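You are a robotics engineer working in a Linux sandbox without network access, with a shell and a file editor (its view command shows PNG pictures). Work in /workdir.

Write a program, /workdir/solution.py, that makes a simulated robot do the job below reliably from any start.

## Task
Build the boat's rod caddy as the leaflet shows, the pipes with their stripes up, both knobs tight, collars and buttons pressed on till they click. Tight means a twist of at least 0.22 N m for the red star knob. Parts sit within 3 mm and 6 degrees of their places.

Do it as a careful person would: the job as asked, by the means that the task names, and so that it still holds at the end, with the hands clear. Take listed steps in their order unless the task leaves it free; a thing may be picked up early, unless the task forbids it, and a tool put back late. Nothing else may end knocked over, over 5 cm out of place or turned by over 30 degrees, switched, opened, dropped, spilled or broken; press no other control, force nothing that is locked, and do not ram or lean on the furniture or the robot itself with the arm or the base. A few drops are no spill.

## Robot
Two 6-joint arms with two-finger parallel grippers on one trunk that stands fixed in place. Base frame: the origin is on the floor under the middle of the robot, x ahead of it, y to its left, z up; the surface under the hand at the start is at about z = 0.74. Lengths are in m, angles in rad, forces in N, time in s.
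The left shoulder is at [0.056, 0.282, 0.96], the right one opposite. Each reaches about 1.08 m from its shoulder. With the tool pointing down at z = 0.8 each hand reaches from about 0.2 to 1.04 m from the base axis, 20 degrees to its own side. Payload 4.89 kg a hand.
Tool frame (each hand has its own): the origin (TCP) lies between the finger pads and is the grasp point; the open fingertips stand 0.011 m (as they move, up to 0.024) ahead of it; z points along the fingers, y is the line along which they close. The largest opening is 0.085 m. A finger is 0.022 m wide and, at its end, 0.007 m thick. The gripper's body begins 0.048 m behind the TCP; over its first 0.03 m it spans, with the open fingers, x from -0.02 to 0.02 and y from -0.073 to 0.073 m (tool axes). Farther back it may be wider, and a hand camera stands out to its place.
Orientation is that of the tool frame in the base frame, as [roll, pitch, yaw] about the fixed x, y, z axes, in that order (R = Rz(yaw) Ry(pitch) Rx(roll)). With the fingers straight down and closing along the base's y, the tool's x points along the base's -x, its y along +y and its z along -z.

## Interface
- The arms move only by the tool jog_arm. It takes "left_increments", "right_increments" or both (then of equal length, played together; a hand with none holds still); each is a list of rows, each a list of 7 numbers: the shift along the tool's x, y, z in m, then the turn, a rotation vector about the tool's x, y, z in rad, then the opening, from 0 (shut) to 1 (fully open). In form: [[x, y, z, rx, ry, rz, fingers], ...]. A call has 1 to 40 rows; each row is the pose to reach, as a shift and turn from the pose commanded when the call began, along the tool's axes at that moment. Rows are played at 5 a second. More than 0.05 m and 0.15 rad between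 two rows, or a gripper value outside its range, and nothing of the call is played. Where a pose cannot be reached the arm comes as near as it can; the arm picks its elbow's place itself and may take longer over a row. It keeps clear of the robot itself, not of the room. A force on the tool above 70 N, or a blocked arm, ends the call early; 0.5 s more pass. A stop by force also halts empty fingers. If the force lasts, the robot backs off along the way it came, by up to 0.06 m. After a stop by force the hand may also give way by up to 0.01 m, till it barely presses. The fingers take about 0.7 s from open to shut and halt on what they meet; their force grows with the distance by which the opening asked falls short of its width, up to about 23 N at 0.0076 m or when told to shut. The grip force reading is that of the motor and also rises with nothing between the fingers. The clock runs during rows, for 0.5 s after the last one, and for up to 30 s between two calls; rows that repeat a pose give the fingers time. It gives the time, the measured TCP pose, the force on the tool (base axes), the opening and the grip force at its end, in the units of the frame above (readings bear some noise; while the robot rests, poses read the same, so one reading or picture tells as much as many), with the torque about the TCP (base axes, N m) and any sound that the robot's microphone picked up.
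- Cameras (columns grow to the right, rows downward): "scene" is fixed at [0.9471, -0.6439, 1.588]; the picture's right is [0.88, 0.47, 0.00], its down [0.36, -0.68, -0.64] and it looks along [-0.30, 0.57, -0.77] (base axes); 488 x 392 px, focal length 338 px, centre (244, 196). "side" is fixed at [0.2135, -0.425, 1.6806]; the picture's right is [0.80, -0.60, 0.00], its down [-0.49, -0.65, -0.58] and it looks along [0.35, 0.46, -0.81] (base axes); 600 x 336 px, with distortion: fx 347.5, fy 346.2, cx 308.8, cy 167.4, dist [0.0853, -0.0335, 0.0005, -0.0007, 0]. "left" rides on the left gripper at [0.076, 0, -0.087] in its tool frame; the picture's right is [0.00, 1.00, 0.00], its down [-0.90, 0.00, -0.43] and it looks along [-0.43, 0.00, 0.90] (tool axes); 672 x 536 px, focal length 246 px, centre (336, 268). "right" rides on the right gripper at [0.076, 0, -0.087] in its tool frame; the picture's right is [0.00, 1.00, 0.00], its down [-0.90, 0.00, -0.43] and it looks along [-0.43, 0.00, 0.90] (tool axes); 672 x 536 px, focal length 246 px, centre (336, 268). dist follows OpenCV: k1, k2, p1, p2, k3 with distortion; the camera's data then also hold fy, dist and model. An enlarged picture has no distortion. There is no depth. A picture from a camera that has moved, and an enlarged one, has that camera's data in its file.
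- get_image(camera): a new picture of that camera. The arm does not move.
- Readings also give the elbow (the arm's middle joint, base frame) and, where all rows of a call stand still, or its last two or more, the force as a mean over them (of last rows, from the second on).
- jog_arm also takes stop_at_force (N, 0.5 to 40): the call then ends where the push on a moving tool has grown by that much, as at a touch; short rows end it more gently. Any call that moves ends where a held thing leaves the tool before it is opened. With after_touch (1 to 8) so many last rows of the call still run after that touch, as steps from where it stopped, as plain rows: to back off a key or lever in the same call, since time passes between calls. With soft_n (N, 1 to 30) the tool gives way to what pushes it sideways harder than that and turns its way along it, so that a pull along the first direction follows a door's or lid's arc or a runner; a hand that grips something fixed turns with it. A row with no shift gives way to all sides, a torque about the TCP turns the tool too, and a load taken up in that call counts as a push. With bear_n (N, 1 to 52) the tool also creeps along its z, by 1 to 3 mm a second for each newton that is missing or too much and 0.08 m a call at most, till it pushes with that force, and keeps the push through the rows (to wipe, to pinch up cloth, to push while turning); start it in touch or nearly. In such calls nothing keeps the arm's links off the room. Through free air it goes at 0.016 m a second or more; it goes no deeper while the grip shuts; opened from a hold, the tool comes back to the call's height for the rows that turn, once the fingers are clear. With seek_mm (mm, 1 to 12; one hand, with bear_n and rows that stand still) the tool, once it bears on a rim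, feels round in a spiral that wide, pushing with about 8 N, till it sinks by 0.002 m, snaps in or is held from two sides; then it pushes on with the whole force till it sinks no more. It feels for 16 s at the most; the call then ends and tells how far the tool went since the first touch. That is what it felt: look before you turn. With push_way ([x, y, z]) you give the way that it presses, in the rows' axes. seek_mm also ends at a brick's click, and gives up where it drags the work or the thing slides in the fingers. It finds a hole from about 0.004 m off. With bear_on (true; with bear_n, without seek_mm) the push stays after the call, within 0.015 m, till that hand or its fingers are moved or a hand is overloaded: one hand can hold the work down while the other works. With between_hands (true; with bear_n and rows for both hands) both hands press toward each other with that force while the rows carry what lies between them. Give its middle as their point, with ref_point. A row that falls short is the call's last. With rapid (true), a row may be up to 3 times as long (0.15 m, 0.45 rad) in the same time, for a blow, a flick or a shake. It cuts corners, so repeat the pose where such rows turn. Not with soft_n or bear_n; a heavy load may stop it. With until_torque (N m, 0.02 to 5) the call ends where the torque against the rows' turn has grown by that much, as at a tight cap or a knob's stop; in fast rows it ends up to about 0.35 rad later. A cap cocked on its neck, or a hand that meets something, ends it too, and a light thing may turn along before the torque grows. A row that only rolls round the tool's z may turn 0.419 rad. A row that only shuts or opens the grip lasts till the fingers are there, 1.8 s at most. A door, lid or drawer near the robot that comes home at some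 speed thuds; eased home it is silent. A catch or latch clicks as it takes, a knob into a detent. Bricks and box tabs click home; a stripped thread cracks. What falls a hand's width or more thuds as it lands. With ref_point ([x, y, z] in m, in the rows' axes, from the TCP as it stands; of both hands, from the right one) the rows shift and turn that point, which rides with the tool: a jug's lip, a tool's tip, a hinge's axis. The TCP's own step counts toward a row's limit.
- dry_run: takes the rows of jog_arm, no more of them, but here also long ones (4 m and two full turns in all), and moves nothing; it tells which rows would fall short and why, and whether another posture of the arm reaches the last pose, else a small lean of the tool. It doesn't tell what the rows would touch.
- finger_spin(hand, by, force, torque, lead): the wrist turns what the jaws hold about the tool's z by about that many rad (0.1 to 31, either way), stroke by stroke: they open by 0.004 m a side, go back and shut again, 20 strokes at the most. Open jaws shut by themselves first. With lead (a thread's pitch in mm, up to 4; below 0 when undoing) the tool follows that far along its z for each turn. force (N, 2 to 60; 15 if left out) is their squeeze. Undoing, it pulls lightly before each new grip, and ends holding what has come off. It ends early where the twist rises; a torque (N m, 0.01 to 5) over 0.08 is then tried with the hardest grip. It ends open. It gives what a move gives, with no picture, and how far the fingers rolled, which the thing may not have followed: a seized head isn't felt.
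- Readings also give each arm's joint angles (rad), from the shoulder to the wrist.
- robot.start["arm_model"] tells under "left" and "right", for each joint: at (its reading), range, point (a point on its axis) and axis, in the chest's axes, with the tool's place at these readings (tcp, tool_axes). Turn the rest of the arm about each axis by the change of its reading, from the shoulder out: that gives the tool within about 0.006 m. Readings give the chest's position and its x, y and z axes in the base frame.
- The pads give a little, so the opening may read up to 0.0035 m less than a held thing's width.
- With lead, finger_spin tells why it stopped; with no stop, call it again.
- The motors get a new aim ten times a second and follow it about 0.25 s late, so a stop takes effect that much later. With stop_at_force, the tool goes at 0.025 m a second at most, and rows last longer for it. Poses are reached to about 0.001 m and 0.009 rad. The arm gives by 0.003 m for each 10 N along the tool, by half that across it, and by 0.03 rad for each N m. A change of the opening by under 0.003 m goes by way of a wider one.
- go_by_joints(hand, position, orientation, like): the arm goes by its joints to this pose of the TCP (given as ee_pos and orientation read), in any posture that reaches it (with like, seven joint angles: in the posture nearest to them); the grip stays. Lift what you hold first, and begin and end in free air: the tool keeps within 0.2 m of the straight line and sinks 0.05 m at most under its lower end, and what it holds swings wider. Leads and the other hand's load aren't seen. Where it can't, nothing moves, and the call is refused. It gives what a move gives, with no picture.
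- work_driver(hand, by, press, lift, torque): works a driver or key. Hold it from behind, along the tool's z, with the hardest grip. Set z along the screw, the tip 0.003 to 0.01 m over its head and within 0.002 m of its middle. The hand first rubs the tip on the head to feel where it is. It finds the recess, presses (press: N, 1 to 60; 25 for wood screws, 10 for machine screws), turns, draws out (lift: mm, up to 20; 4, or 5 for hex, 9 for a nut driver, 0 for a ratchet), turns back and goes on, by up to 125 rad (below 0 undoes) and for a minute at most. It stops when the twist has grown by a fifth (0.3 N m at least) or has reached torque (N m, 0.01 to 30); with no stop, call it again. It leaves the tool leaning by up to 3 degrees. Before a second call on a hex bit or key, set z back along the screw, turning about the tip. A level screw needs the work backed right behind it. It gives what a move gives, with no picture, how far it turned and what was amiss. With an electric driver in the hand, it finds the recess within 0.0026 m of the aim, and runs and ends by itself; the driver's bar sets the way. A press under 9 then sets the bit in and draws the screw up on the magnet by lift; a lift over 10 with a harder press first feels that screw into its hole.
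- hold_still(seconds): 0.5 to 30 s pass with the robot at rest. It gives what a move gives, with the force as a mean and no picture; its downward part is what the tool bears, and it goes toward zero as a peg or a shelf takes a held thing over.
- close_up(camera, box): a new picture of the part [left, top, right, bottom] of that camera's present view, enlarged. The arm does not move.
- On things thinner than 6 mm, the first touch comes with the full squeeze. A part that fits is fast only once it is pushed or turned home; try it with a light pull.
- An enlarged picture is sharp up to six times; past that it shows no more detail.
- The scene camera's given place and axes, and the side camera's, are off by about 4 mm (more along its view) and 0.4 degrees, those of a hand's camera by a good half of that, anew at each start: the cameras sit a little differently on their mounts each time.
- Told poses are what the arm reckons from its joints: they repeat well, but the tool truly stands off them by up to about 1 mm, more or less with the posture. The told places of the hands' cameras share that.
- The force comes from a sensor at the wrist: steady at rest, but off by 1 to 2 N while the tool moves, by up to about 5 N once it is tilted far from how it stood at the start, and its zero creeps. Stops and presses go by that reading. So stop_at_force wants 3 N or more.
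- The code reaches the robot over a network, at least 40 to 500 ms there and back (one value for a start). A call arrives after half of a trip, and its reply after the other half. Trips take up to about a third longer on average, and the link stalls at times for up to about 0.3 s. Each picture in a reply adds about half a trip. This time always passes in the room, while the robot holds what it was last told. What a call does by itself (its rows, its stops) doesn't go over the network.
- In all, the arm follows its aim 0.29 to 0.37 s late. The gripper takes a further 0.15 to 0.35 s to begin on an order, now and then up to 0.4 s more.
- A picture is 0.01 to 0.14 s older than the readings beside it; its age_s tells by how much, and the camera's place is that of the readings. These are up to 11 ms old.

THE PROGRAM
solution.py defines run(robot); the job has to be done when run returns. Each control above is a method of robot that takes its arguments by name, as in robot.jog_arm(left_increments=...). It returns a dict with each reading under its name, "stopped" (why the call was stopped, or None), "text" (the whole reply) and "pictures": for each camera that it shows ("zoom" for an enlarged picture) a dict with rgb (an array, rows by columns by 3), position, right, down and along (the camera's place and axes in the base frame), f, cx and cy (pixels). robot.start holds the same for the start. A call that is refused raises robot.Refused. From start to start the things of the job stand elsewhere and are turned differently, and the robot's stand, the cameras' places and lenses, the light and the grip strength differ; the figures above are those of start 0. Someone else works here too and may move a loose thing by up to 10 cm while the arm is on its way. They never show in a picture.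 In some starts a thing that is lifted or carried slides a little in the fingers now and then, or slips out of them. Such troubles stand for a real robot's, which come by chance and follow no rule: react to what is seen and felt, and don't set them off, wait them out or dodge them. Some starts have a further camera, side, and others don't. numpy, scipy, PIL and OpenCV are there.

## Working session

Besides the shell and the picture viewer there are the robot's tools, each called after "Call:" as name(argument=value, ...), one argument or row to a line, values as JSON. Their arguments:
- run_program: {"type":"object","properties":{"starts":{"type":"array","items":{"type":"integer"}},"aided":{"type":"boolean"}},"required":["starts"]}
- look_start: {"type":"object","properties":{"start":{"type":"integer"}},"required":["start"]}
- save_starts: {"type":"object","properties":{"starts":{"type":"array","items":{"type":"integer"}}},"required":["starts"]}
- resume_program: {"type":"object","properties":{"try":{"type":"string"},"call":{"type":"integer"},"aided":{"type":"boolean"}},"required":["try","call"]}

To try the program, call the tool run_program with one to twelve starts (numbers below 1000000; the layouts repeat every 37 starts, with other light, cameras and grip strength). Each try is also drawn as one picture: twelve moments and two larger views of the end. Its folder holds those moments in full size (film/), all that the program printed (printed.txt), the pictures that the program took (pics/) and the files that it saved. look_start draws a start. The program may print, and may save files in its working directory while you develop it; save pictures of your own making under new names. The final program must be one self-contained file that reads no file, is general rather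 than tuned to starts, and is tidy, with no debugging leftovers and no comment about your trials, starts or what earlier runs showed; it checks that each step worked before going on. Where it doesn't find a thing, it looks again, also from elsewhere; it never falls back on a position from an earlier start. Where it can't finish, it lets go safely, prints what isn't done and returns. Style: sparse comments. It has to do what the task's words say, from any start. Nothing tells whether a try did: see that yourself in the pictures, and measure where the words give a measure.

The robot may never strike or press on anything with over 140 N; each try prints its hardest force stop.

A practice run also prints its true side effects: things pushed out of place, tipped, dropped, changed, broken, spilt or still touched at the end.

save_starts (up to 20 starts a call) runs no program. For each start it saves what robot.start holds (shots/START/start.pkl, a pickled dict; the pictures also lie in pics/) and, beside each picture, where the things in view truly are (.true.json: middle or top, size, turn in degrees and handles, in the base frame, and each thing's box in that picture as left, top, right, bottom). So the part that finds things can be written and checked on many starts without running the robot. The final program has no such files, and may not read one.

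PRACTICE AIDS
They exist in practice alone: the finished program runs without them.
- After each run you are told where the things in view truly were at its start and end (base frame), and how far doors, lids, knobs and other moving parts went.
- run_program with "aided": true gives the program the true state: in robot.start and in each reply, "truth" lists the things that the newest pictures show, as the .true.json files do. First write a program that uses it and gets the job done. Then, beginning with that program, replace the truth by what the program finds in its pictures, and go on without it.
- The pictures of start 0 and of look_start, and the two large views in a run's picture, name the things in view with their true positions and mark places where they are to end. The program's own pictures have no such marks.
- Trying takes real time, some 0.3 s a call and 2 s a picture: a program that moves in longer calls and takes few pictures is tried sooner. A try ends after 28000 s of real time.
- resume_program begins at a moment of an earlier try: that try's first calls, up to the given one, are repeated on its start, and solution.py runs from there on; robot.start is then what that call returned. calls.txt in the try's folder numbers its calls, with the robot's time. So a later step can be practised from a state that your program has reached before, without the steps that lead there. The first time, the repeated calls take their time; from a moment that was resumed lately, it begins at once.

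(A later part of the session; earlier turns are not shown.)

```bash
cd /workdir; cat dev/c_find.py dev/d_arm.py
```

```text
# ---------------------------------------------------------------- finding things

PITCH = 0.004
AREA = np.stack(np.meshgrid(np.arange(0.36, 1.36, PITCH), np.arange(-0.62, 0.92, PITCH), indexing='ij'), -1)
BORNE_OUT, BEYOND_DOUBT = 0.35, 0.6
COUNTS = {'base': 1, 'yoke': 1, 'leaflet': 1, 'pipe': 3, 'sheath': 1, 'lure': 1, 'cup': 3, 'collar': 3,
          'post': 2, 'knob': 2, 'button': 3}
# How far a part leans when it lies on its side.
LYING = {'button': 1.4, 'cup': 1.571, 'post': 1.571, 'knob': -1.571, 'sheath': 1.51, 'lure': 1.49,
         'pipe': 1.571, 'collar': 1.44}


def resting(kind, lean, level=TABLE, roll=0.0):
    """The pose of a thing that rests at the origin, turned about its axis and then leant over."""
    turn = Rotation.from_euler('zy', [roll, lean]).as_matrix()
    points = SHAPES[kind].points @ turn.T
    middle = (points.min(0) + points.max(0)) / 2 if lean else np.zeros(3)
    return frame((-middle[0], -middle[1], level - points[:, 2].min()), turn)


def standing(kind, level=TABLE):
    widest, lean = (0.6, -1.03) if kind == 'leaflet' else (np.pi / 2, 0)
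    step = {'base': 0.04, 'yoke': 0.04, 'leaflet': 0.04, 'sheath': 0.26}.get(kind, np.pi)
    return [upright(0, 0, 0, yaw) @ resting(kind, lean, level) for yaw in np.arange(-widest, widest, step)]


def lying(kind, level=TABLE):
    return [upright(0, 0, 0, yaw) @ resting(kind, LYING[kind], level, roll)
            for yaw in np.arange(0, np.pi, 0.175) for roll in ((0, np.pi / 2) if kind == 'sheath' else (0,))]


def footing(thing):
    """The upright frame under a thing's middle."""
    x, y, _ = apply(thing.pose, np.array([0, 0, thing.shape.height / 2]))
    return upright(x, y, thing.points()[:, 2].min(), heading(thing.pose))


def stands(thing):
    return thing.pose[2, 2] > 0.7


def lies(thing):
    return abs(thing.pose[2, 2]) <= 0.7


class Census:
    """What colours several views show at each place over the table, where nothing known is in the way."""

    def __init__(self, views, known):
        self.views, self.layers = views, {}
        self.pictures = [view.colours.copy() for view in views]
        for view, picture in zip(views, self.pictures):
            for shape, pose in [(view.hand, view.tool)] + [(thing.shape, thing.pose) for thing in known]:
                for solid in shape.solids:
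                    points = apply(pose, solid)
                    if ((points - view.eye) @ view.camera[:3, 2]).min() > 0.005:
                        outline = cv2.convexHull(view.project(points).astype(np.int32))
                        cv2.fillConvexPoly(picture, outline, len(COLOURS))

    def counts(self, z):
        level = round((z - TABLE) / 0.006)
        if level not in self.layers:
            counts = np.zeros((len(COLOURS) + 1, AREA[..., 0].size), np.int16)
            points = np.c_[AREA.reshape(-1, 2), np.full(counts.shape[1], TABLE + 0.006 * level)]
            for view, picture in zip(self.views, self.pictures):
                pixels = view.project(points)
                shown = np.flatnonzero(view.inside(pixels))
                column, row = pixels[shown].round().astype(int).T
                counts[picture[row, column], shown] += 1
            counts[-1] = counts[:-1].sum(0)
            self.layers[level] = counts.reshape(-1, *AREA.shape[:2])
        return self.layers[level]

    def cover(self, colours, points):
        """For each place, how much of the points, moved there, lies on one of the colours."""
        wanted = numbered(colours) + [-1]
        total = sum(np.roll(self.counts(z)[wanted], (-round(x / PITCH), -round(y / PITCH)), (1, 2))
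                    for x, y, z in points)
        return total[:-1].sum(0) / (total[-1] + 0.3 * len(points))

    def table(self):
        """How far inside the table's edge each place lies."""
        wood = (self.cover(['table'], [(0, 0, TABLE)]) > 0.55).astype(np.uint8)
        wood = cv2.morphologyEx(wood, cv2.MORPH_OPEN, np.ones((5, 5), np.uint8))
        outlines = cv2.findContours(wood, cv2.RETR_EXTERNAL, cv2.CHAIN_APPROX_SIMPLE)[0]
        top = cv2.fillConvexPoly(0 * wood, cv2.convexHull(max(outlines, key=cv2.contourArea)), 1)
        return (cv2.distanceTransform(top, cv2.DIST_L2, 5) - cv2.distanceTransform(1 - top, cv2.DIST_L2, 5)) * PITCH

    def places(self, kind, rests, table):
        """The poses, best first, at which a thing's colour stands out from the table around it."""
        shape, scores = SHAPES[kind], []
        for pose in rests:
            points, skin = apply(pose, shape.points), apply(pose, shape.skin)
            tall = shape.outlined and np.ptp(points[:, 2]) > 0.06
            tiers = np.array_split(skin[np.argsort(skin[:, 2], kind='stable')], 3 if tall else 1)
            score = np.prod([self.cover(shape.colours, tier) for tier in tiers], 0) ** (3 / len(tiers))
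            halo = layers(around(points, 0.01, 0.03), [points[:, 2].min()])
            scores.append(score * (0.05 + self.cover(['table', 'shade'], halo)))
        best, rest = np.max(scores, 0) * (table > 0.08 * min(shape.height, np.ptp(points[:, 2])) - 0.005), np.argmax(scores, 0)
        while best.max() > 0.004:
            at = np.unravel_index(np.argmax(best), best.shape)
            yield shifted(rests[rest[at]], [*AREA[at], 0])
            best[np.linalg.norm(AREA - AREA[at], axis=2) < 0.028] = 0


def track(views, thing, others, within=0.006):
    """Fits a resting thing afresh. Returns how well the pictures bear it out, from 0 to 1."""
    far, turn = (within, within / 6), {'knob': (0.63, 0.09), 'sheath': (0.2, 0.05)}.get(thing.kind)
    if lies(thing) or thing.shape.radius > 0.1:
        swing = within / max(thing.shape.radius, thing.shape.height / 2)
        turn = swing, swing / 4
    search(views, [thing], others, footing(thing), grid(far, far, yaw=turn))
    edges = refine(views, [thing], others, footing(thing), (0.003, 0.003, 0, 0, 0, 0.05 if turn else 0))
    return edges * min(1, 0.2 + (colour_share(views, thing, others) or 0))


def overlaps(thing, others):
    inner = apply(thing.pose, thing.shape.skin)
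    for other in others:
        local = apply(np.linalg.inv(other.pose), inner)
        inside = [(local @ planes[:, :3].T + planes[:, 3]).max(1) < 0 for planes in other.shape.planes]
        if np.any(inside, 0).mean() > 0.05:
            return True
    return False


def turned_over(thing):
    """The thing with its two ends swapped."""
    if lies(thing) or thing.kind not in LYING:
        return Thing(thing.kind, move_about(footing(thing), np.r_[0, 0, 0, 0, 0, np.pi]) @ thing.pose)
    return Thing(thing.kind, footing(thing) @ resting(thing.kind, np.pi * stands(thing), 0))


def trials(views, kind, poses, known):
    """For each pose, how well a thing fits near it, and that thing."""
    for pose in itertools.islice(poses, 12):
        things = [Thing(kind, pose)]
        if kind in ('base', 'yoke') or lies(things[0]) and kind in LYING:
            things.append(turned_over(things[0]))
        for thing in things:
            if not overlaps(thing, known):
                best = sorted(views, key=lambda view: -len(view.edges(thing, known)[0]))[:6]
                quality = track(best, thing, known, 0.01)
                if not overlaps(thing, known):
                    yield quality * (1 if stands(thing) or kind not in LYING else 0.9), thing


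def best_of(candidates, count):
    """The likeliest things that leave each other room. Takes no more candidates once these are beyond doubt."""
    tried, found = [], []
    for candidate in candidates:
        tried.append(candidate)
        found = []
        for quality, thing in sorted(tried, key=lambda trial: -trial[0]):
            if quality > BORNE_OUT and len(found) < count and not overlaps(thing, [other for _, other in found]):
                found.append((quality, thing))
        if len(found) == count and found[-1][0] > BEYOND_DOUBT:
            break
    DEBUG(found, tried) #DBG
    return [thing for _, thing in found]


def on_table(views, table, kind, known):
    return trials(views, kind, Census(views, known).places(kind, standing(kind), table), known)


def fallen(views, table, kind, known):
    """Candidates for a part that has fallen, on the table or on one of the boards."""
    for board in [None] + [thing for thing in known if thing.kind in ('base', 'yoke')]:
        level, area = TABLE, table
        if board:
            top = apply(board.pose, board.shape.solids[0])
            local = (AREA - board.pose[:2, 3]) @ board.pose[:2, :2]
            level, area = top[:, 2].max(), np.all(abs(local) < board.shape.solids[0].max(0)[:2], 2) - 0.5
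        census = Census(views, [thing for thing in known if thing is not board])
        groups = [standing(kind, level)] if board else []
        if kind in LYING:
            groups += [lying(kind, level), [turned_over(Thing(kind, pose)).pose for pose in standing(kind, level)]]
        for rests in groups:
            yield from trials(views, kind, itertools.islice(census.places(kind, rests, area), 4), known)


def lies_other_way(view, thing, others):
    """The thing turned over, if a close view bears that out better."""
    others = [other for other in others if other is not thing]
    turned, support = turned_over(thing), []
    for guess in (thing, turned):
        quality = track([view], guess, others)
        support.append((quality - 0.5) * len(view.edges(guess, others)[0]))
    DEBUG2(thing, support) #DBG
    return turned if support[1] > max(support[0] + 5, 0) else None


def changed(view, things, loose, table):
    """Whether a loose thing has left its place in the view, or one that is not known stands near the hand."""
    for thing in loose:
        share = colour_share([view], thing, things, 0.1)
        if share is not None and share < 0.2:
            return True
    near = (np.linalg.norm(AREA - view.tool[:2, 3], axis=2) < 0.17) & (table > 0.015)
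    points = np.c_[AREA[near], np.full(near.sum(), TABLE)]
    colours = np.zeros(near.shape, np.uint8)
    colours[near] = view.colours_at(points) * view.sees(points, things, 4 * MM)
    return any(cv2.erode(np.isin(colours, numbered(names.split())).astype(np.uint8), np.ones((size, size))).any()
               for names, size in (('pale black', 4), ('blue green yellow orange red', 2)))


def calibrate(arms_views, boards):
    """Fits how the cameras sit on the hands, together with the boards' places. Returns the mounts."""
    starts = [board.pose for board in boards]
    count = 6 * len(arms_views)
    spread = np.r_[np.tile([0.002] * 3 + [0.004] * 3, len(arms_views)), np.tile([0.01, 0.01, 0.05], len(boards))]

    def arrange(x):
        for views, mount in zip(arms_views, (x * spread)[:count].reshape(-1, 6)):
            for view in views:
                view.remount(mount)
        for board, start, (a, b, turn) in zip(boards, starts, (x * spread)[count:].reshape(-1, 3)):
            board.pose = nudged(start, np.r_[a, b, 0, 0, 0, turn])

    x = np.zeros(len(spread))
    for reach in (6, 4, 3, 2, 1.5):
        matches = [(view, board, np.linalg.inv(board.pose), match_edges(view, [board], boards, reach))
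                   for views in arms_views for view in views for board in boards]

        def residuals(x):
            arrange(x)
            errors = np.concatenate([misfit(view, match, board.pose @ back) for view, board, back, match in matches])
            return np.r_[softened(errors, reach / 3), x]

        x = least_squares(residuals, x, max_nfev=6).x
        arrange(x)
    return (x * spread)[:count].reshape(-1, 6)


# ---------------------------------------------------------------- arms
# A stance is a tool pose as (x, y, z, yaw, lean): the fingers close along a level line and lean about it.

ROLL_LIMIT = 2.97
ROOMY = 0.04
ABOVE_ALL = TABLE + 0.215
NO_LOAD = np.zeros((0, 4))


def poses_of(stances):
    stances = np.atleast_2d(stances)
    poses = np.tile(np.eye(4), (len(stances), 1, 1))
    turns = Rotation.from_euler('yz', np.c_[-stances[:, 4], stances[:, 3]]).as_matrix()
    poses[:, :3, :3], poses[:, :3, 3] = turns @ DOWN, stances[:, :3]
    return poses


def stance_of(pose):
    yaw = heading(pose)
    return np.r_[pose[:3, 3], yaw, np.arctan2(pose[:2, 2] @ [np.cos(yaw), np.sin(yaw)], -pose[2, 2])]


def raised(stance, by):
    return stance + np.array([0, 0, by, 0, 0])


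def posture(hub, poses):
    """For each tool pose: the reach to spare, the last joint's angle, and balls along wrist and forearm."""
    along = poses[:, :3, 2]
    wrist = poses[:, :3, 3] - 0.242 * along
    x, y, _ = (wrist - hub).T
    inward = 0.134 * np.sign(hub[1])
    swing = np.arctan2(y, x) + np.arcsin(np.clip(inward / np.hypot(x, y), -1, 1))
    out = np.c_[np.cos(swing), np.sin(swing), 0 * swing]
    across = np.cross(UP, out)
    link = np.cross(across, along)
    sine = np.linalg.norm(link, axis=1)
    link /= np.maximum(sine, 1e-6)[:, None]
    knee = wrist + 0.1 * link
    end = knee + inward * across
    span = np.linalg.norm(end - hub, axis=1)
    rise = np.arcsin((end - hub)[:, 2] / span) + np.arccos(np.clip((span ** 2 + 0.027) / (0.85 * span), -1, 1))
    elbow = hub + 0.425 * (np.cos(rise)[:, None] * out + np.sin(rise)[:, None] * UP)
    x_axis = poses[:, :3, 0]
    roll = np.arctan2((np.cross(link, x_axis) * along).sum(1), (link * x_axis).sum(1))
    spare = np.where((abs(roll) < ROLL_LIMIT) & (sine > 0.4) & (span > 0.25), 0.815 - span, -1)
    centres = [wrist, wrist - 0.035 * along, wrist + 0.05 * link, knee, knee + 0.035 * link, (knee + end) / 2]
    centres += [end + share * (elbow - end) for share in (0, 0.15, 0.3, 0.5, 0.75)]
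    return spare, roll, np.concatenate([np.stack(centres, 1), np.full((len(poses), len(centres), 1), 0.06)], 2)


def carried(part, in_hand):
    return np.c_[apply(in_hand, part.shape.balls[:, :3]), part.shape.balls[:, 3]]


def clearance(balls, things):
    """How near, up to ROOMY, each row of balls comes to each thing or what is under it, and to the table."""
    flat = balls.reshape(-1, 4)
    table = np.full((len(things) + 1, len(flat)), ROOMY)
    table[-1] = np.minimum(flat[:, 2] - TABLE - flat[:, 3], ROOMY)
    for gaps, thing in zip(table, things):
        points = thing.points()
        reach = flat[:, 3:] + ROOMY
        near = np.flatnonzero(np.all(flat[:, :3] - reach < points.max(0), 1)
                              & np.all(flat[:, :2] + reach > points.min(0)[:2], 1))
        local = apply(np.linalg.inv(thing.pose), flat[near, :3])
        for planes in thing.shape.planes if len(near) else ():
            planes = planes[planes[:, :3] @ thing.pose[2, :3] > -0.5]
            gaps[near] = np.minimum(gaps[near], (local @ planes[:, :3].T + planes[:, 3]).max(1) - flat[near, 3])
    return table.reshape(-1, *balls.shape[:2]).min(2).T


def legs(waypoints, stride, eased=True):
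    """Stances along the waypoints, no more than a stride and a row's turn apart."""
    stances = [waypoints[0]]
    for a, b in zip(waypoints, waypoints[1:]):
        rows = max(np.linalg.norm((b - a)[:3]) / stride, np.linalg.norm((b - a)[3:]) / 0.14)
        if rows > 1e-3:
            steps = np.ones(int(rows) + 1)
            if eased and rows > 0.5:
                steps = np.r_[0.5, steps[:int(np.ceil(rows)) - 1], 0.5]
            stances += [a + (b - a) * share for share in np.cumsum(steps) / steps.sum()]
    return np.array(stances)


class Arm:
    def __init__(self, robot, name):
        self.robot, self.name, self.reading = robot, name, robot.start
        self.side = 1 if name == 'left' else -1
        self.hub = np.array([0.06, 0.42 * self.side, 0.96])
        self.aim, self.asked, self.mount = self.pose, WIDEST, np.zeros(6)
        self.held = self.in_hand = self.width = self.gape = self.origin = self.table_colour = None
        self.clicked = False

    def read(self, what):
        return np.array(self.reading[f'{self.name}_{what}'])

    @property
    def pose(self):
        return frame(self.read('ee_pos'), Rotation.from_euler('xyz', self.read('orientation')).as_matrix())

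    @property
    def opening(self):
        return float(self.read('grip_width'))

    @property
    def roll(self):
        return posture(self.hub, self.aim[None])[1][0]

    def hear(self, reply):
        self.clicked |= any(line.startswith('heard') and 'snap' in line for line in reply['text'].split('\n'))
        return reply

    def look(self, box):
        picture = self.hear(self.robot.close_up(camera=self.name, box=list(box)))['pictures']['zoom']
        view = View(picture, self.pose, self.opening, self.mount)
        view.n = self.robot.n #DBG
        if self.table_colour is not None:
            view.name_colours(self.table_colour)
        return view

    def play(self, poses, **options):
        """Runs through the poses, five a second. Returns whether the tool got to the last."""
        for first in range(0, len(poses), 40):
            rows, turn = [], np.zeros(3)
            for pose in poses[first:first + 40]:
                step = step_between(self.aim, pose)
                if np.linalg.norm(step[3:] - turn) > np.pi:
                    step[3:] *= 1 - 2 * np.pi / np.linalg.norm(step[3:])
                turn = step[3:]
                rows.append([*step.tolist(), float(self.asked / WIDEST)])
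            try:
                self.reading = self.hear(self.robot.jog_arm(**{f'{self.name}_increments': rows}, **options))
            except self.robot.Refused as refusal:
                raise Trouble(f'a move was refused: {refusal}') from refusal
            arrived = not self.reading['stopped'] and np.linalg.norm((self.pose - pose)[:3, 3]) < 0.012
            self.aim = pose if arrived else self.pose
            if self.held:
                self.held.pose = self.pose @ self.in_hand
                if self.opening < self.width - 0.005:
                    lost, self.held = self.held, None
                    raise Trouble(f'the {lost.kind} left the fingers')
            if not arrived:
                return False
        return True

    def line(self, goal, stride=0.03):
        """Poses from the present aim straight to the goal."""
        move, turn = (goal - self.aim)[:3, 3], step_between(self.aim, goal)[3:]
        rows = int(max(np.linalg.norm(move) / stride, np.linalg.norm(turn) / 0.14)) + 1
        return [shifted(nudged(self.aim, np.r_[0, 0, 0, turn * share]), move * share)
                for share in np.arange(1, rows + 1) / rows]

    def settle(self, goal, within=0.4 * MM, tries=3):
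        """Brings the measured pose to the goal, in free air."""
        for _ in range(tries):
            self.aim = self.pose
            self.play(self.line(goal) + [goal])
            error = step_between(self.pose, goal)
            if np.linalg.norm(error[:3]) < within and np.linalg.norm(error[3:]) < 10 * within:
                break

    def creep(self, goal, force=6):
        """Goes slowly to the goal. Returns whether it got there without meeting anything."""
        return self.play(self.line(goal, 0.005) + [goal], stop_at_force=force)

    def turn(self, by, step=0.41, **options):
        rows = int(abs(by) / step) + 1
        return self.play([spun(self.aim, by * row / rows) for row in range(1, rows + 1)], **options)

    def fingers(self, opening):
        self.asked = min(opening, WIDEST)
        self.play([self.aim] * 2)

    def room(self, poses, things, opening, load=NO_LOAD):
        """The reach to spare and the clearances at each pose."""
        spare, _, links = posture(self.hub, poses)
        balls = np.vstack([hand_balls(opening), load])
        placed = np.tile(balls, (len(poses), 1, 1))
        placed[..., :3] = np.einsum('pij,nj->pni', poses[:, :3, :3], balls[:, :3]) + poses[:, None, :3, 3]
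        gaps = np.full((len(poses), len(things) + 1), -1.0)
        if (spare > 0).any():
            gaps[spare > 0] = clearance(np.concatenate([placed, links], 1)[spare > 0], things)
        return spare, gaps

    def ceiling(self, stance):
        """How far the tool can rise from the stance."""
        rises = np.arange(0, 0.5, 0.005)
        spare = posture(self.hub, poses_of([raised(stance, rise) for rise in rises]))[0]
        return rises[max(np.argmax(np.r_[spare, -1] < 0) - 1, 0)]

    def route(self, start, goal, things, opening, load, floor=0.0):
        """Waypoints to the goal: straight up, across with room to spare, straight down."""
        goal = np.array(goal, float)
        rolls = posture(self.hub, poses_of([start, goal]))[1]
        turn = rolls[0] - rolls[1]
        goal[3] = start[3] + turn + wrap(goal[3] - start[3] - turn)
        ends = [(end, self.ceiling(end)) for end in (start, goal)]
        levels = np.arange(max(min(start[2], goal[2]), floor), 1.26, 0.015)
        dice = np.random.default_rng(0)

        def over(level):
            return [raised(end, np.clip(level - end[2], 0, most)) for end, most in ends]

        def detour(size):
            level = dice.choice(levels)
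            a, b = over(level)
            middle = [a + (b - a) * share for share in np.sort(dice.uniform(-0.2, 1.2, 2).clip(0, 1))]
            for point in middle:
                point[:2] += size * (dice.normal(0, 0.1, 2) + dice.uniform(0, 0.3) * (self.hub - point[:3])[:2])
                point[2] = level
            return [a, *middle, b]

        for margin in (0.025, 0.014, 0.006):
            for way in itertools.chain(map(over, levels), map(detour, np.linspace(0.2, 1, 150))):
                poses = poses_of(legs(way, 0.012, eased=False))
                if posture(self.hub, poses)[0].min() > 0:
                    if self.room(poses, things, opening, load)[1].min() > margin:
                        return [start, *way, goal]
        return None

    def travel(self, goal, things, floor=0.0):
        load = carried(self.held, self.in_hand) if self.held else NO_LOAD
        things = [thing for thing in things if thing is not self.held]
        way = self.route(stance_of(self.pose), goal, things, max(self.asked, self.opening), load, floor)
        if way is None:
            raise Trouble(f'the {self.name} arm finds no free way')
        self.aim = self.pose
        wary = min(way[-2][2], ABOVE_ALL) > way[-1][2] + 0.005
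        if wary:
            way[-1] = raised(way[-1], min(way[-2][2], ABOVE_ALL) - way[-1][2])
        poses = list(poses_of(legs(way, 0.026 if self.held else 0.045)))
        if not self.play(poses + poses[-1:]) or wary and not self.creep(poses_of(goal)[0]):
            raise Trouble(f'the {self.name} arm was stopped on its way')
```

```bash
cd /workdir; cat dev/e_plan.py; sed -n 1,260p dev/f_job.py
```

```text
# ---------------------------------------------------------------- planning grips

# In mm: the width that the jaws read; the least height of the fingertips; from where to where the pads bear;
# where along its axis a fallen part is taken.
Grip = namedtuple('Grip', 'width tips low high fallen')
GRIPS = {'button': Grip(19.6, 6, 11, 18, 11.5), 'cup': Grip(49.2, 14.5, 15, 28, 14),
         'post': Grip(23.6, 52, 52, 85, 48), 'yoke': Grip(37.2, 1.5, 2, 12, 0), 'knob': Grip(36, 3.5, 4, 15, 9),
         'sheath': Grip(32, 67.5, 68, 80, 26), 'lure': Grip(52, 62.5, 63, 73, 26),
         'pipe': Grip(42, 114, 114, 155, 90), 'collar': Grip(53.6, 7, 22, 27, 14)}
LEANS = np.radians([0, 8, -8, 16, -16, 24, -24, 32, -32, 40, -40, 48, -48, -56])
PAD = np.array(list(itertools.product(np.linspace(-11, 11, 12), np.linspace(-37, 0, 19)))) * MM
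ALL_ROUND = np.arange(24) * np.pi / 12
HOVER = 0.014

# A hold is a tool pose in the part's frame, with the jaws' width and their opening before they shut;
# `turn` is the one about its axis that the part is taken to have.
Hold = namedtuple('Hold', 'tool width gape turn')
Place = namedtuple('Place', 'poses drop lean')
Plan = namedtuple('Plan', 'cost arm part hold goal')


def like_turns(kind):
    """The turns about its axis that leave a part as it is."""
    return {'yoke': [0], 'sheath': [0, np.pi], 'knob': np.arange(5) * 0.4 * np.pi}.get(kind, ALL_ROUND)


def nearest_turn(kind, wanted, pose):
    """The turn about its axis that leaves a part as it is and brings it nearest to a pose."""
    turn, turns = heading(wanted) - heading(pose), like_turns(kind)
    return turn if turns is ALL_ROUND else min(turns, key=lambda like: abs(wrap(like - turn)))


def holds(part):
    """The ways to grip a part that stands."""
    grip, kind = GRIPS[part.kind], part.kind
    sides = [(0, grip.width)] + {'yoke': [(np.pi, grip.width)], 'knob': [(np.pi, grip.width)],
                                 'sheath': [(np.pi / 2, 46)]}.get(kind, [])
    centre = apply(part.pose, np.array([0, WEB if kind == 'yoke' else 0, (grip.low + grip.high) / 2]) * MM)
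    tips, low, high = part.pose[2, 3] + np.array([grip.tips, grip.low, grip.high]) * MM
    for (side, width), lean in itertools.product(sides, LEANS[abs(LEANS) < (0.45 if kind == 'yoke' else 1)]):
        across, along = PAD[:, 0], PAD[:, 1] + fingertip(width * MM)
        out = along * np.sin(lean) - across * np.cos(lean)
        up = -across * np.sin(lean) - along * np.cos(lean)
        z = tips - up.min()
        ahead = out[(z + up >= low) & (z + up <= high)].mean()
        for turn in like_turns(kind):
            pose = spun(part.pose, turn)
            yaw = heading(pose) + side
            tool = poses_of([*(centre[:2] - ahead * np.array([np.cos(yaw), np.sin(yaw)])), z, yaw, lean])[0]
            yield Hold(np.linalg.inv(pose) @ tool, width * MM, (58 if kind == 'yoke' else width + 13) * MM, turn)


def slanting_holds(part):
    """The ways to grip a fallen part so that a quarter turn of the hand brings it nearer to standing."""
    shape, at = part.shape, GRIPS[part.kind].fallen * MM
    centre = apply(part.pose, UP * at)
    headroom = min(at, shape.height - at if not lies(part) else 1, shape.radius, centre[2] - footing(part)[2, 3])
    solid = next(solid for solid in shape.solids if solid[:, 2].max() >= at)
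    for turn in [0] if lies(part) else like_turns(part.kind):
        pose = spun(part.pose, turn)
        yaw = np.arctan2(pose[1, 2], pose[0, 2]) if lies(part) else heading(pose)
        across = np.array([-np.sin(yaw), np.cos(yaw), 0]) @ pose[:3, :3]
        width, gape = np.ptp(solid @ across), np.ptp(shape.points @ across) + 0.013
        for side, lean in itertools.product((0, np.pi), LEANS[abs(LEANS) > 0.5]):
            deep = np.clip((headroom - 0.002 - 0.011 * abs(np.sin(lean))) / np.cos(lean), 0, 0.012)
            tool = nudged(poses_of([*centre, yaw + side, lean])[0], np.r_[0, 0, deep - fingertip(width), 0, 0, 0])
            yield Hold(np.linalg.inv(pose) @ tool, width, gape, turn)


def awkwardness(arm, tools, rise, things, opening):
    """The cost of working at each tool pose and straight above it; infinite where that can't be done."""
    lifted, top = tools.copy(), tools.copy()
    lifted[:, 2, 3] += 4 * MM
    top[:, 2, 3] += rise
    spare, gaps = arm.room(lifted, things, opening)
    spare = np.minimum(spare, posture(arm.hub, top)[0])
    crowding = ((0.006 / np.maximum(gaps, MM)) ** 2 - (0.006 / ROOMY) ** 2)[:, :-1].sum(1)
    cost = 2 * (1 + tools[:, 2, 2]) + crowding + 0.5 * (0.01 / (abs(spare) + 0.01)) ** 2
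    cost += 0.03 * abs(posture(arm.hub, tools)[1])
    return np.where((spare > 0.001) & (gaps.min(1) > 0.003), cost, np.inf)


def pickups(arm, part, things):
    """For each different hold on a part, the best turn of it and its cost."""
    ways, best = list(holds(part) if stands(part) else slanting_holds(part)), {}
    things = [thing for thing in things if thing is not part or part.kind != 'yoke']
    for gape in {round(hold.gape, 3) for hold in ways}:
        some = [hold for hold in ways if round(hold.gape, 3) == gape]
        tools = np.array([spun(part.pose, hold.turn) @ hold.tool for hold in some])
        for cost, hold in zip(awkwardness(arm, tools, 0.06, things, gape), some):
            key = tuple(hold.tool.round(3).ravel())
            if cost < best.get(key, [np.inf])[0]:
                best[key] = cost, hold
    return list(best.values())


def plans(arm, part, picks, place, things):
    """Plans by which an arm takes a part to a place."""
    things, found = [thing for thing in things if thing is not part], []
    for cost, hold in picks:
        tools = np.array(place.poses) @ hold.tool
        if -tools[0, 2, 2] > np.cos(place.lean) - 1e-3:
            costs = awkwardness(arm, tools, place.drop + HOVER, things, hold.gape - 0.004) + 3 * (1 + tools[:, 2, 2])
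            if costs.min() < np.inf:
                found.append(Plan(cost + costs.min(), arm, part, hold, place.poses[np.argmin(costs)]))
    return found


def has_way(plan, place, things):
    """Whether the part can be carried as planned."""
    start = stance_of(spun(plan.part.pose, plan.hold.turn) @ plan.hold.tool)
    goal = raised(stance_of(plan.goal @ plan.hold.tool), place.drop + HOVER)
    others = [thing for thing in things if thing is not plan.part]
    load = carried(plan.part, np.linalg.inv(plan.hold.tool))
    return plan.arm.route(start, goal, others, plan.hold.width, load) is not None


# ---------------------------------------------------------------- the job

# In the base's frame, in mm: where the foot of each part ends, and the height at which it meets its seat.
Slot = namedtuple('Slot', 'kind x y z entry')
STEPS = [[Slot('button', x, y, BASE_TOP, PIN_TOP) for x, y in PINS],
         [Slot('cup', 0, y, BASE_TOP - 12, BASE_TOP) for y in SOCKETS],
         [Slot('post', 0, y, BASE_TOP, STUD_TOP) for y in STUDS],
         [Slot('yoke', 0, 0, YOKE_SEAT, STUD_TOP)],
         [Slot('knob', 0, y, YOKE_TOP, STUD_TOP) for y in STUDS],
         [Slot('sheath', 0, SHEATH_HOLE, YOKE_TOP - 66, YOKE_TOP)],
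         [Slot('lure', 0, LURE_HOLE, YOKE_TOP - 61, YOKE_TOP)],
         [Slot('pipe', 0, y, PIPE_FOOT, YOKE_TOP) for y in SOCKETS],
         [Slot('collar', 0, y, PIPE_FOOT + 150, PIPE_FOOT + 165) for y in SOCKETS]]
FAR_BOX, NEAR_BOX, WHOLE_BOX = (84, 0, 588, 402), (126, 85, 546, 420), (0, 0, 672, 536)
SURVEY_Y = {'left': (0.62, 0.38, 0.14), 'right': (-0.38, -0.16, 0.04)}
FEELING = [np.zeros(2)] + [r * np.array([np.cos(a), np.sin(a)]) for r, n in ((0.001, 4), (0.002, 7))
                           for a in np.arange(n) * 2 * np.pi / n]
THREAD_LEAD = 1.25 * MM
TIGHT, TIGHT_ENOUGH = 0.32, 0.26


def box_for(kind):
    return WHOLE_BOX if kind == 'yoke' else NEAR_BOX


class Bench:
    """What is known of the table, and the ways of looking at it."""

    def __init__(self, robot):
        self.arms = [Arm(robot, 'left'), Arm(robot, 'right')]
        self.things, self.fitted = [], {}
        self.table = self.busy = None

    def the(self, kind):
        return next((thing for thing in self.things if thing.kind == kind), None)

    def loose(self, kind=None):
        return [thing for thing in self.things if thing.kind in GRIPS and kind in (None, thing.kind)
                and thing not in self.fitted.values() and all(thing is not arm.held for arm in self.arms)]

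    def lacking(self):
        counts = {kind: count - sum(thing.kind == kind for thing in self.things) for kind, count in COUNTS.items()}
        return {kind: count for kind, count in counts.items() if count > 0}

    def open_slots(self):
        """The empty slots of the first step that is not done."""
        return next((slots for step in STEPS if (slots := [slot for slot in step if slot not in self.fitted])), [])

    def seat(self, slot):
        return self.the('base').pose @ upright(slot.x * MM, slot.y * MM, slot.z * MM)

    def park(self, arm):
        arm.travel([0.45, 0.58 * arm.side, 1.15, 0, 0], self.things, 1.1)

    def use(self, arm):
        """Takes the other arm out of this one's way."""
        if self.busy is not arm:
            self.park(next(other for other in self.arms if other is not arm))
            self.busy = arm

    def go(self, arm, stance, floor=0.97):
        self.use(arm)
        arm.travel(stance, self.things, floor)

    def overview(self, arm, x=0.7):
        arm.asked, views = WIDEST, []
        for y in sorted(SURVEY_Y[arm.name], key=lambda y: abs(y - arm.pose[1, 3])):
            self.go(arm, [x, y, 1.17, 0, 0.1], 1.1)
            views.append(arm.look(FAR_BOX))
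        if arm.table_colour is None:
            points = layers(AREA[65:160:3, 80:300:3].reshape(-1, 2), [TABLE])
            arm.table_colour = np.median(np.vstack(
                [view.sample(view.rgb, view.project(points[view.sees(points, [])])) for view in views]), 0)
            for view in views:
                view.name_colours(arm.table_colour)
        return views

    def find_boards(self, views):
        self.table, self.things = Census(views, []).table(), []
        for kind in ('base', 'yoke'):
            self.things += best_of(on_table(views, self.table, kind, self.things), 1)
        return self.the('base')

    def survey(self):
        """Finds the base, fits the cameras' mounts on it and finds everything else."""
        if self.things: return #DBG
        seen = []
        for arm in self.arms:
            views = self.overview(arm)
            for x in (0.62, 0.78):
                if not self.the('base') and not self.find_boards(views):
                    views += self.overview(arm, x)
            if not self.the('base') and not self.find_boards(views):
                raise Trouble('the base is not to be seen')
            out = self.the('base').pose[:2, 3] + [0, 0.1 * arm.side] - arm.hub[:2]
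            spot = arm.hub[:2] + out * min(1, 0.8 / np.linalg.norm(out))
            for yaw in (-0.5, 0.7, 1.9):
                self.go(arm, [*spot, 1.02, -arm.side * yaw, 0], 1.02)
                views.append(arm.look(FAR_BOX))
            seen.append(views)
        for _ in range(2):
            for arm, mount in zip(self.arms, calibrate(seen, self.things)):
                arm.mount = mount
            if not self.find_boards(sum(seen, [])):
                raise Trouble('the base is not to be seen')
        say('mounts', *[a.mount * 1e3 for a in self.arms]) #DBG
        if not self.take_stock(sum(seen, [])):
            self.look_again([])

    def take_stock(self, views, mishap=False):
        """Drops the loose things that the views gainsay and seeks what is lacking. Returns whether all is known."""
        for thing in self.loose():
            if colour_share(views, thing, self.things) is not None:
                if track(views, thing, self.things) < BEYOND_DOUBT:
                    say('gone', thing.kind, thing.pose[:3, 3]) #DBG
                    self.things.remove(thing)
        for kind, count in self.lacking().items():
            candidates = [on_table(views, self.table, kind, self.things)]
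            if mishap and kind in GRIPS:
                candidates += [(self.in_slot(views, Thing(kind, self.seat(slot)), slot)
                                for slot in self.open_slots() if slot.kind == kind),
                               fallen(views, self.table, kind, self.things)]
            self.things += best_of(itertools.chain(*candidates), count)
        say('lacking', self.lacking()) #DBG
        return not self.lacking()

    def look_again(self, views):
        """Looks over the table, from more and more places, till everything is found."""
        for x in (0.72, 0.6):
            for arm in sorted(self.arms, key=lambda arm: arm is not self.busy):
                views = views + self.overview(arm, x)
                if not self.locate_caddy(views, 0.012):
                    self.seek_caddy(views)
                if self.take_stock(views, mishap=True):
                    return

    def move_caddy(self, pose):
        move = pose @ np.linalg.inv(self.the('base').pose)
        for thing in [self.the('base'), *self.fitted.values()]:
            thing.pose = move @ thing.pose

    def locate_caddy(self, views, within=0.005):
        """Fits the base, with all that is on it, to the views."""
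        base = self.the('base')
        before = upright(*base.pose[:2, 3], TABLE, heading(base.pose))
        for steps in (grid((0.001, 0.0005), (0.001, 0.0005)),
                      grid((within, within / 8), (within, within / 8), yaw=(within * 5, within / 1.5))):
            self.move_caddy(before)
            caddy = [base, *self.fitted.values()]
            guides = [Thing(thing.kind, thing.pose) for thing in caddy if thing.kind in ('base', 'yoke', 'cup', 'button')]
            others = guides + [thing for thing in self.things
                               if thing not in caddy or thing.kind not in ('base', 'yoke', 'cup', 'button')]
            search(views, guides, others, before, steps)
            quality = refine(views, guides, others, guides[0].pose, (0.002, 0.002, 0.0005, 0, 0, 0.01))
            if quality > 0.7:
                break
        if quality > 0.45:
            self.move_caddy(guides[0].pose)
        note(views[-1], 'caddy', self, q=quality, d=step_between(before, base.pose) * 1e3) #DBG
        return quality > 0.45

    def seek_caddy(self, views):
        before = self.the('base').pose
        for pose in itertools.islice(Census(views, self.loose()).places('base', standing('base'), self.table), 8):
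            self.move_caddy(spun(pose, np.pi * (abs(wrap(heading(pose) - heading(before))) > np.pi / 2)))
            if self.locate_caddy(views, 0.02):
                return
        self.move_caddy(before)

    def in_slot(self, views, part, slot):
        """Fits a part in or right over its slot. Returns how well the views bear it out, and the part."""
        seat, drop = self.seat(slot), (slot.entry - slot.z) * MM
        seat = spun(seat, nearest_turn(slot.kind, part.pose, seat))
        turn = 0 if like_turns(slot.kind) is ALL_ROUND else 0.01
        for low, high in ((-0.003, 0.003), (0.003, drop + 0.003)):
            part.pose = shifted(seat, UP * (low + high) / 2)
            search(views, [part], self.things, part.pose,
                   grid((0.0005, 0.0005), (0.0005, 0.0005), ((high - low) / 2, 0.0005),
                        yaw=(0.63, 0.07) if slot.kind == 'knob' else None))
            quality = refine(views, [part], self.things, part.pose, (0.0003, 0.0003, 0.002, 0.005, 0.005, turn))
            if quality > BEYOND_DOUBT:
                break
        return quality * min(1, 0.5 + (colour_share(views, part, self.things, 0) or 0)), part


class Job(Bench):
    def __init__(self, robot):
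        super().__init__(robot)
        self.troubles, self.dice = 0, np.random.default_rng(0)

    # ------------------------------------------------------------ planning

    def place_of(self, slot):
        return Place([spun(self.seat(slot), turn) for turn in like_turns(slot.kind)],
                     (slot.entry - slot.z) * MM, 0 if slot.kind == 'knob' else 0.45)

    def best_plan(self, options, place):
        """The cheapest plan whose way is free; after troubles, others get a chance too."""
        for plan in sorted(options, key=lambda plan: plan.cost + max(self.troubles - 1, 0) * self.dice.random())[:6]:
            if has_way(plan, place, self.things):
                return plan
        return None

    def choose(self, slots):
        """A part, a slot and a plan to fill it, such that the other parts of the kind fit the other slots best."""
        parts = self.loose(slots[0].kind)
        if not parts:
            raise Trouble(f'no {slots[0].kind} is to be seen')
        options = {pair: [] for pair in itertools.product(parts, slots)}
        for part, arm in itertools.product(filter(stands, parts), self.arms):
            picks = pickups(arm, part, self.things)
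            for slot in slots:
                options[part, slot] += plans(arm, part, picks, self.place_of(slot), self.things)

        def cost(pair):
            if apart(pair[0].pose, self.seat(pair[1])) < 0.01:
                return -8
            return min([plan.cost + 0.3 * (plan.arm is not self.busy) for plan in options[pair]] + [8])

        pairs = min((list(zip(parts, order)) for order in itertools.permutations(slots)),
                    key=lambda pairs: sum(map(cost, pairs)))
        for part, slot in sorted(pairs, key=cost):
            if not stands(part) or footing(part)[2, 3] > TABLE + 0.005:
                return part, slot, self.best_plan(options[part, slot], self.place_of(slot))
        for part, slot in sorted(pairs, key=cost):
            if plan := self.best_plan(options[part, slot], self.place_of(slot)):
                return part, slot, plan
        return *min(pairs, key=cost), None

    def free_places(self, part, near, lean):
        """Roomy spots on the table, the nearest first."""
        rest = resting(part.kind, lean)
        radius = np.hypot(*apply(rest, part.shape.points)[:, :2].T).max()
        spots = AREA[::8, ::8][self.table[::8, ::8] > radius + 0.04]
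        balls = np.c_[spots, np.tile([TABLE + 0.005, radius], (len(spots), 1))]
        room = clearance(balls[:, None], [thing for thing in self.things if thing is not part])[:, :-1].min(1)
        spots, room = spots[room > 0.025], room[room > 0.025]
        cost = np.linalg.norm(spots - near, axis=1) + 5 * (ROOMY - room) + np.maximum(spots[:, 0] - 0.75, 0)
        while cost.min(initial=np.inf) < np.inf:
            spot = spots[np.argmin(cost)]
            cost[np.linalg.norm(spots - spot, axis=1) < 0.06] = np.inf
            yield Place([upright(*spot, 0, yaw) @ rest for yaw in ALL_ROUND], 0, 1.0)

    def relocate(self, part, near, suits):
        """Sets a part down at a spot that suits, a quarter turn nearer to standing if it has fallen."""
        picks = [(arm, pickups(arm, part, self.things)) for arm in self.arms]
        places = self.free_places(part, near, 0 if stands(part) or lies(part) else LYING[part.kind])
        for place in itertools.islice(places, 25 * any(some for _, some in picks)):
            options = [plan for arm, some in picks for plan in plans(arm, part, some, place, self.things)]
            if plan := self.best_plan(options, place):
                moved = Thing(part.kind, plan.goal)
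                if suits(moved, [moved if thing is part else thing for thing in self.things]):
                    say('relocate', part.kind, round(part.pose[2, 2], 1), part.pose[:2, 3], plan.goal[:2, 3], plan.arm.name, plan.cost) #DBG
                    if self.pick(plan):
                        self.set_down(plan.arm, plan.goal)
                    return True
        return False
```

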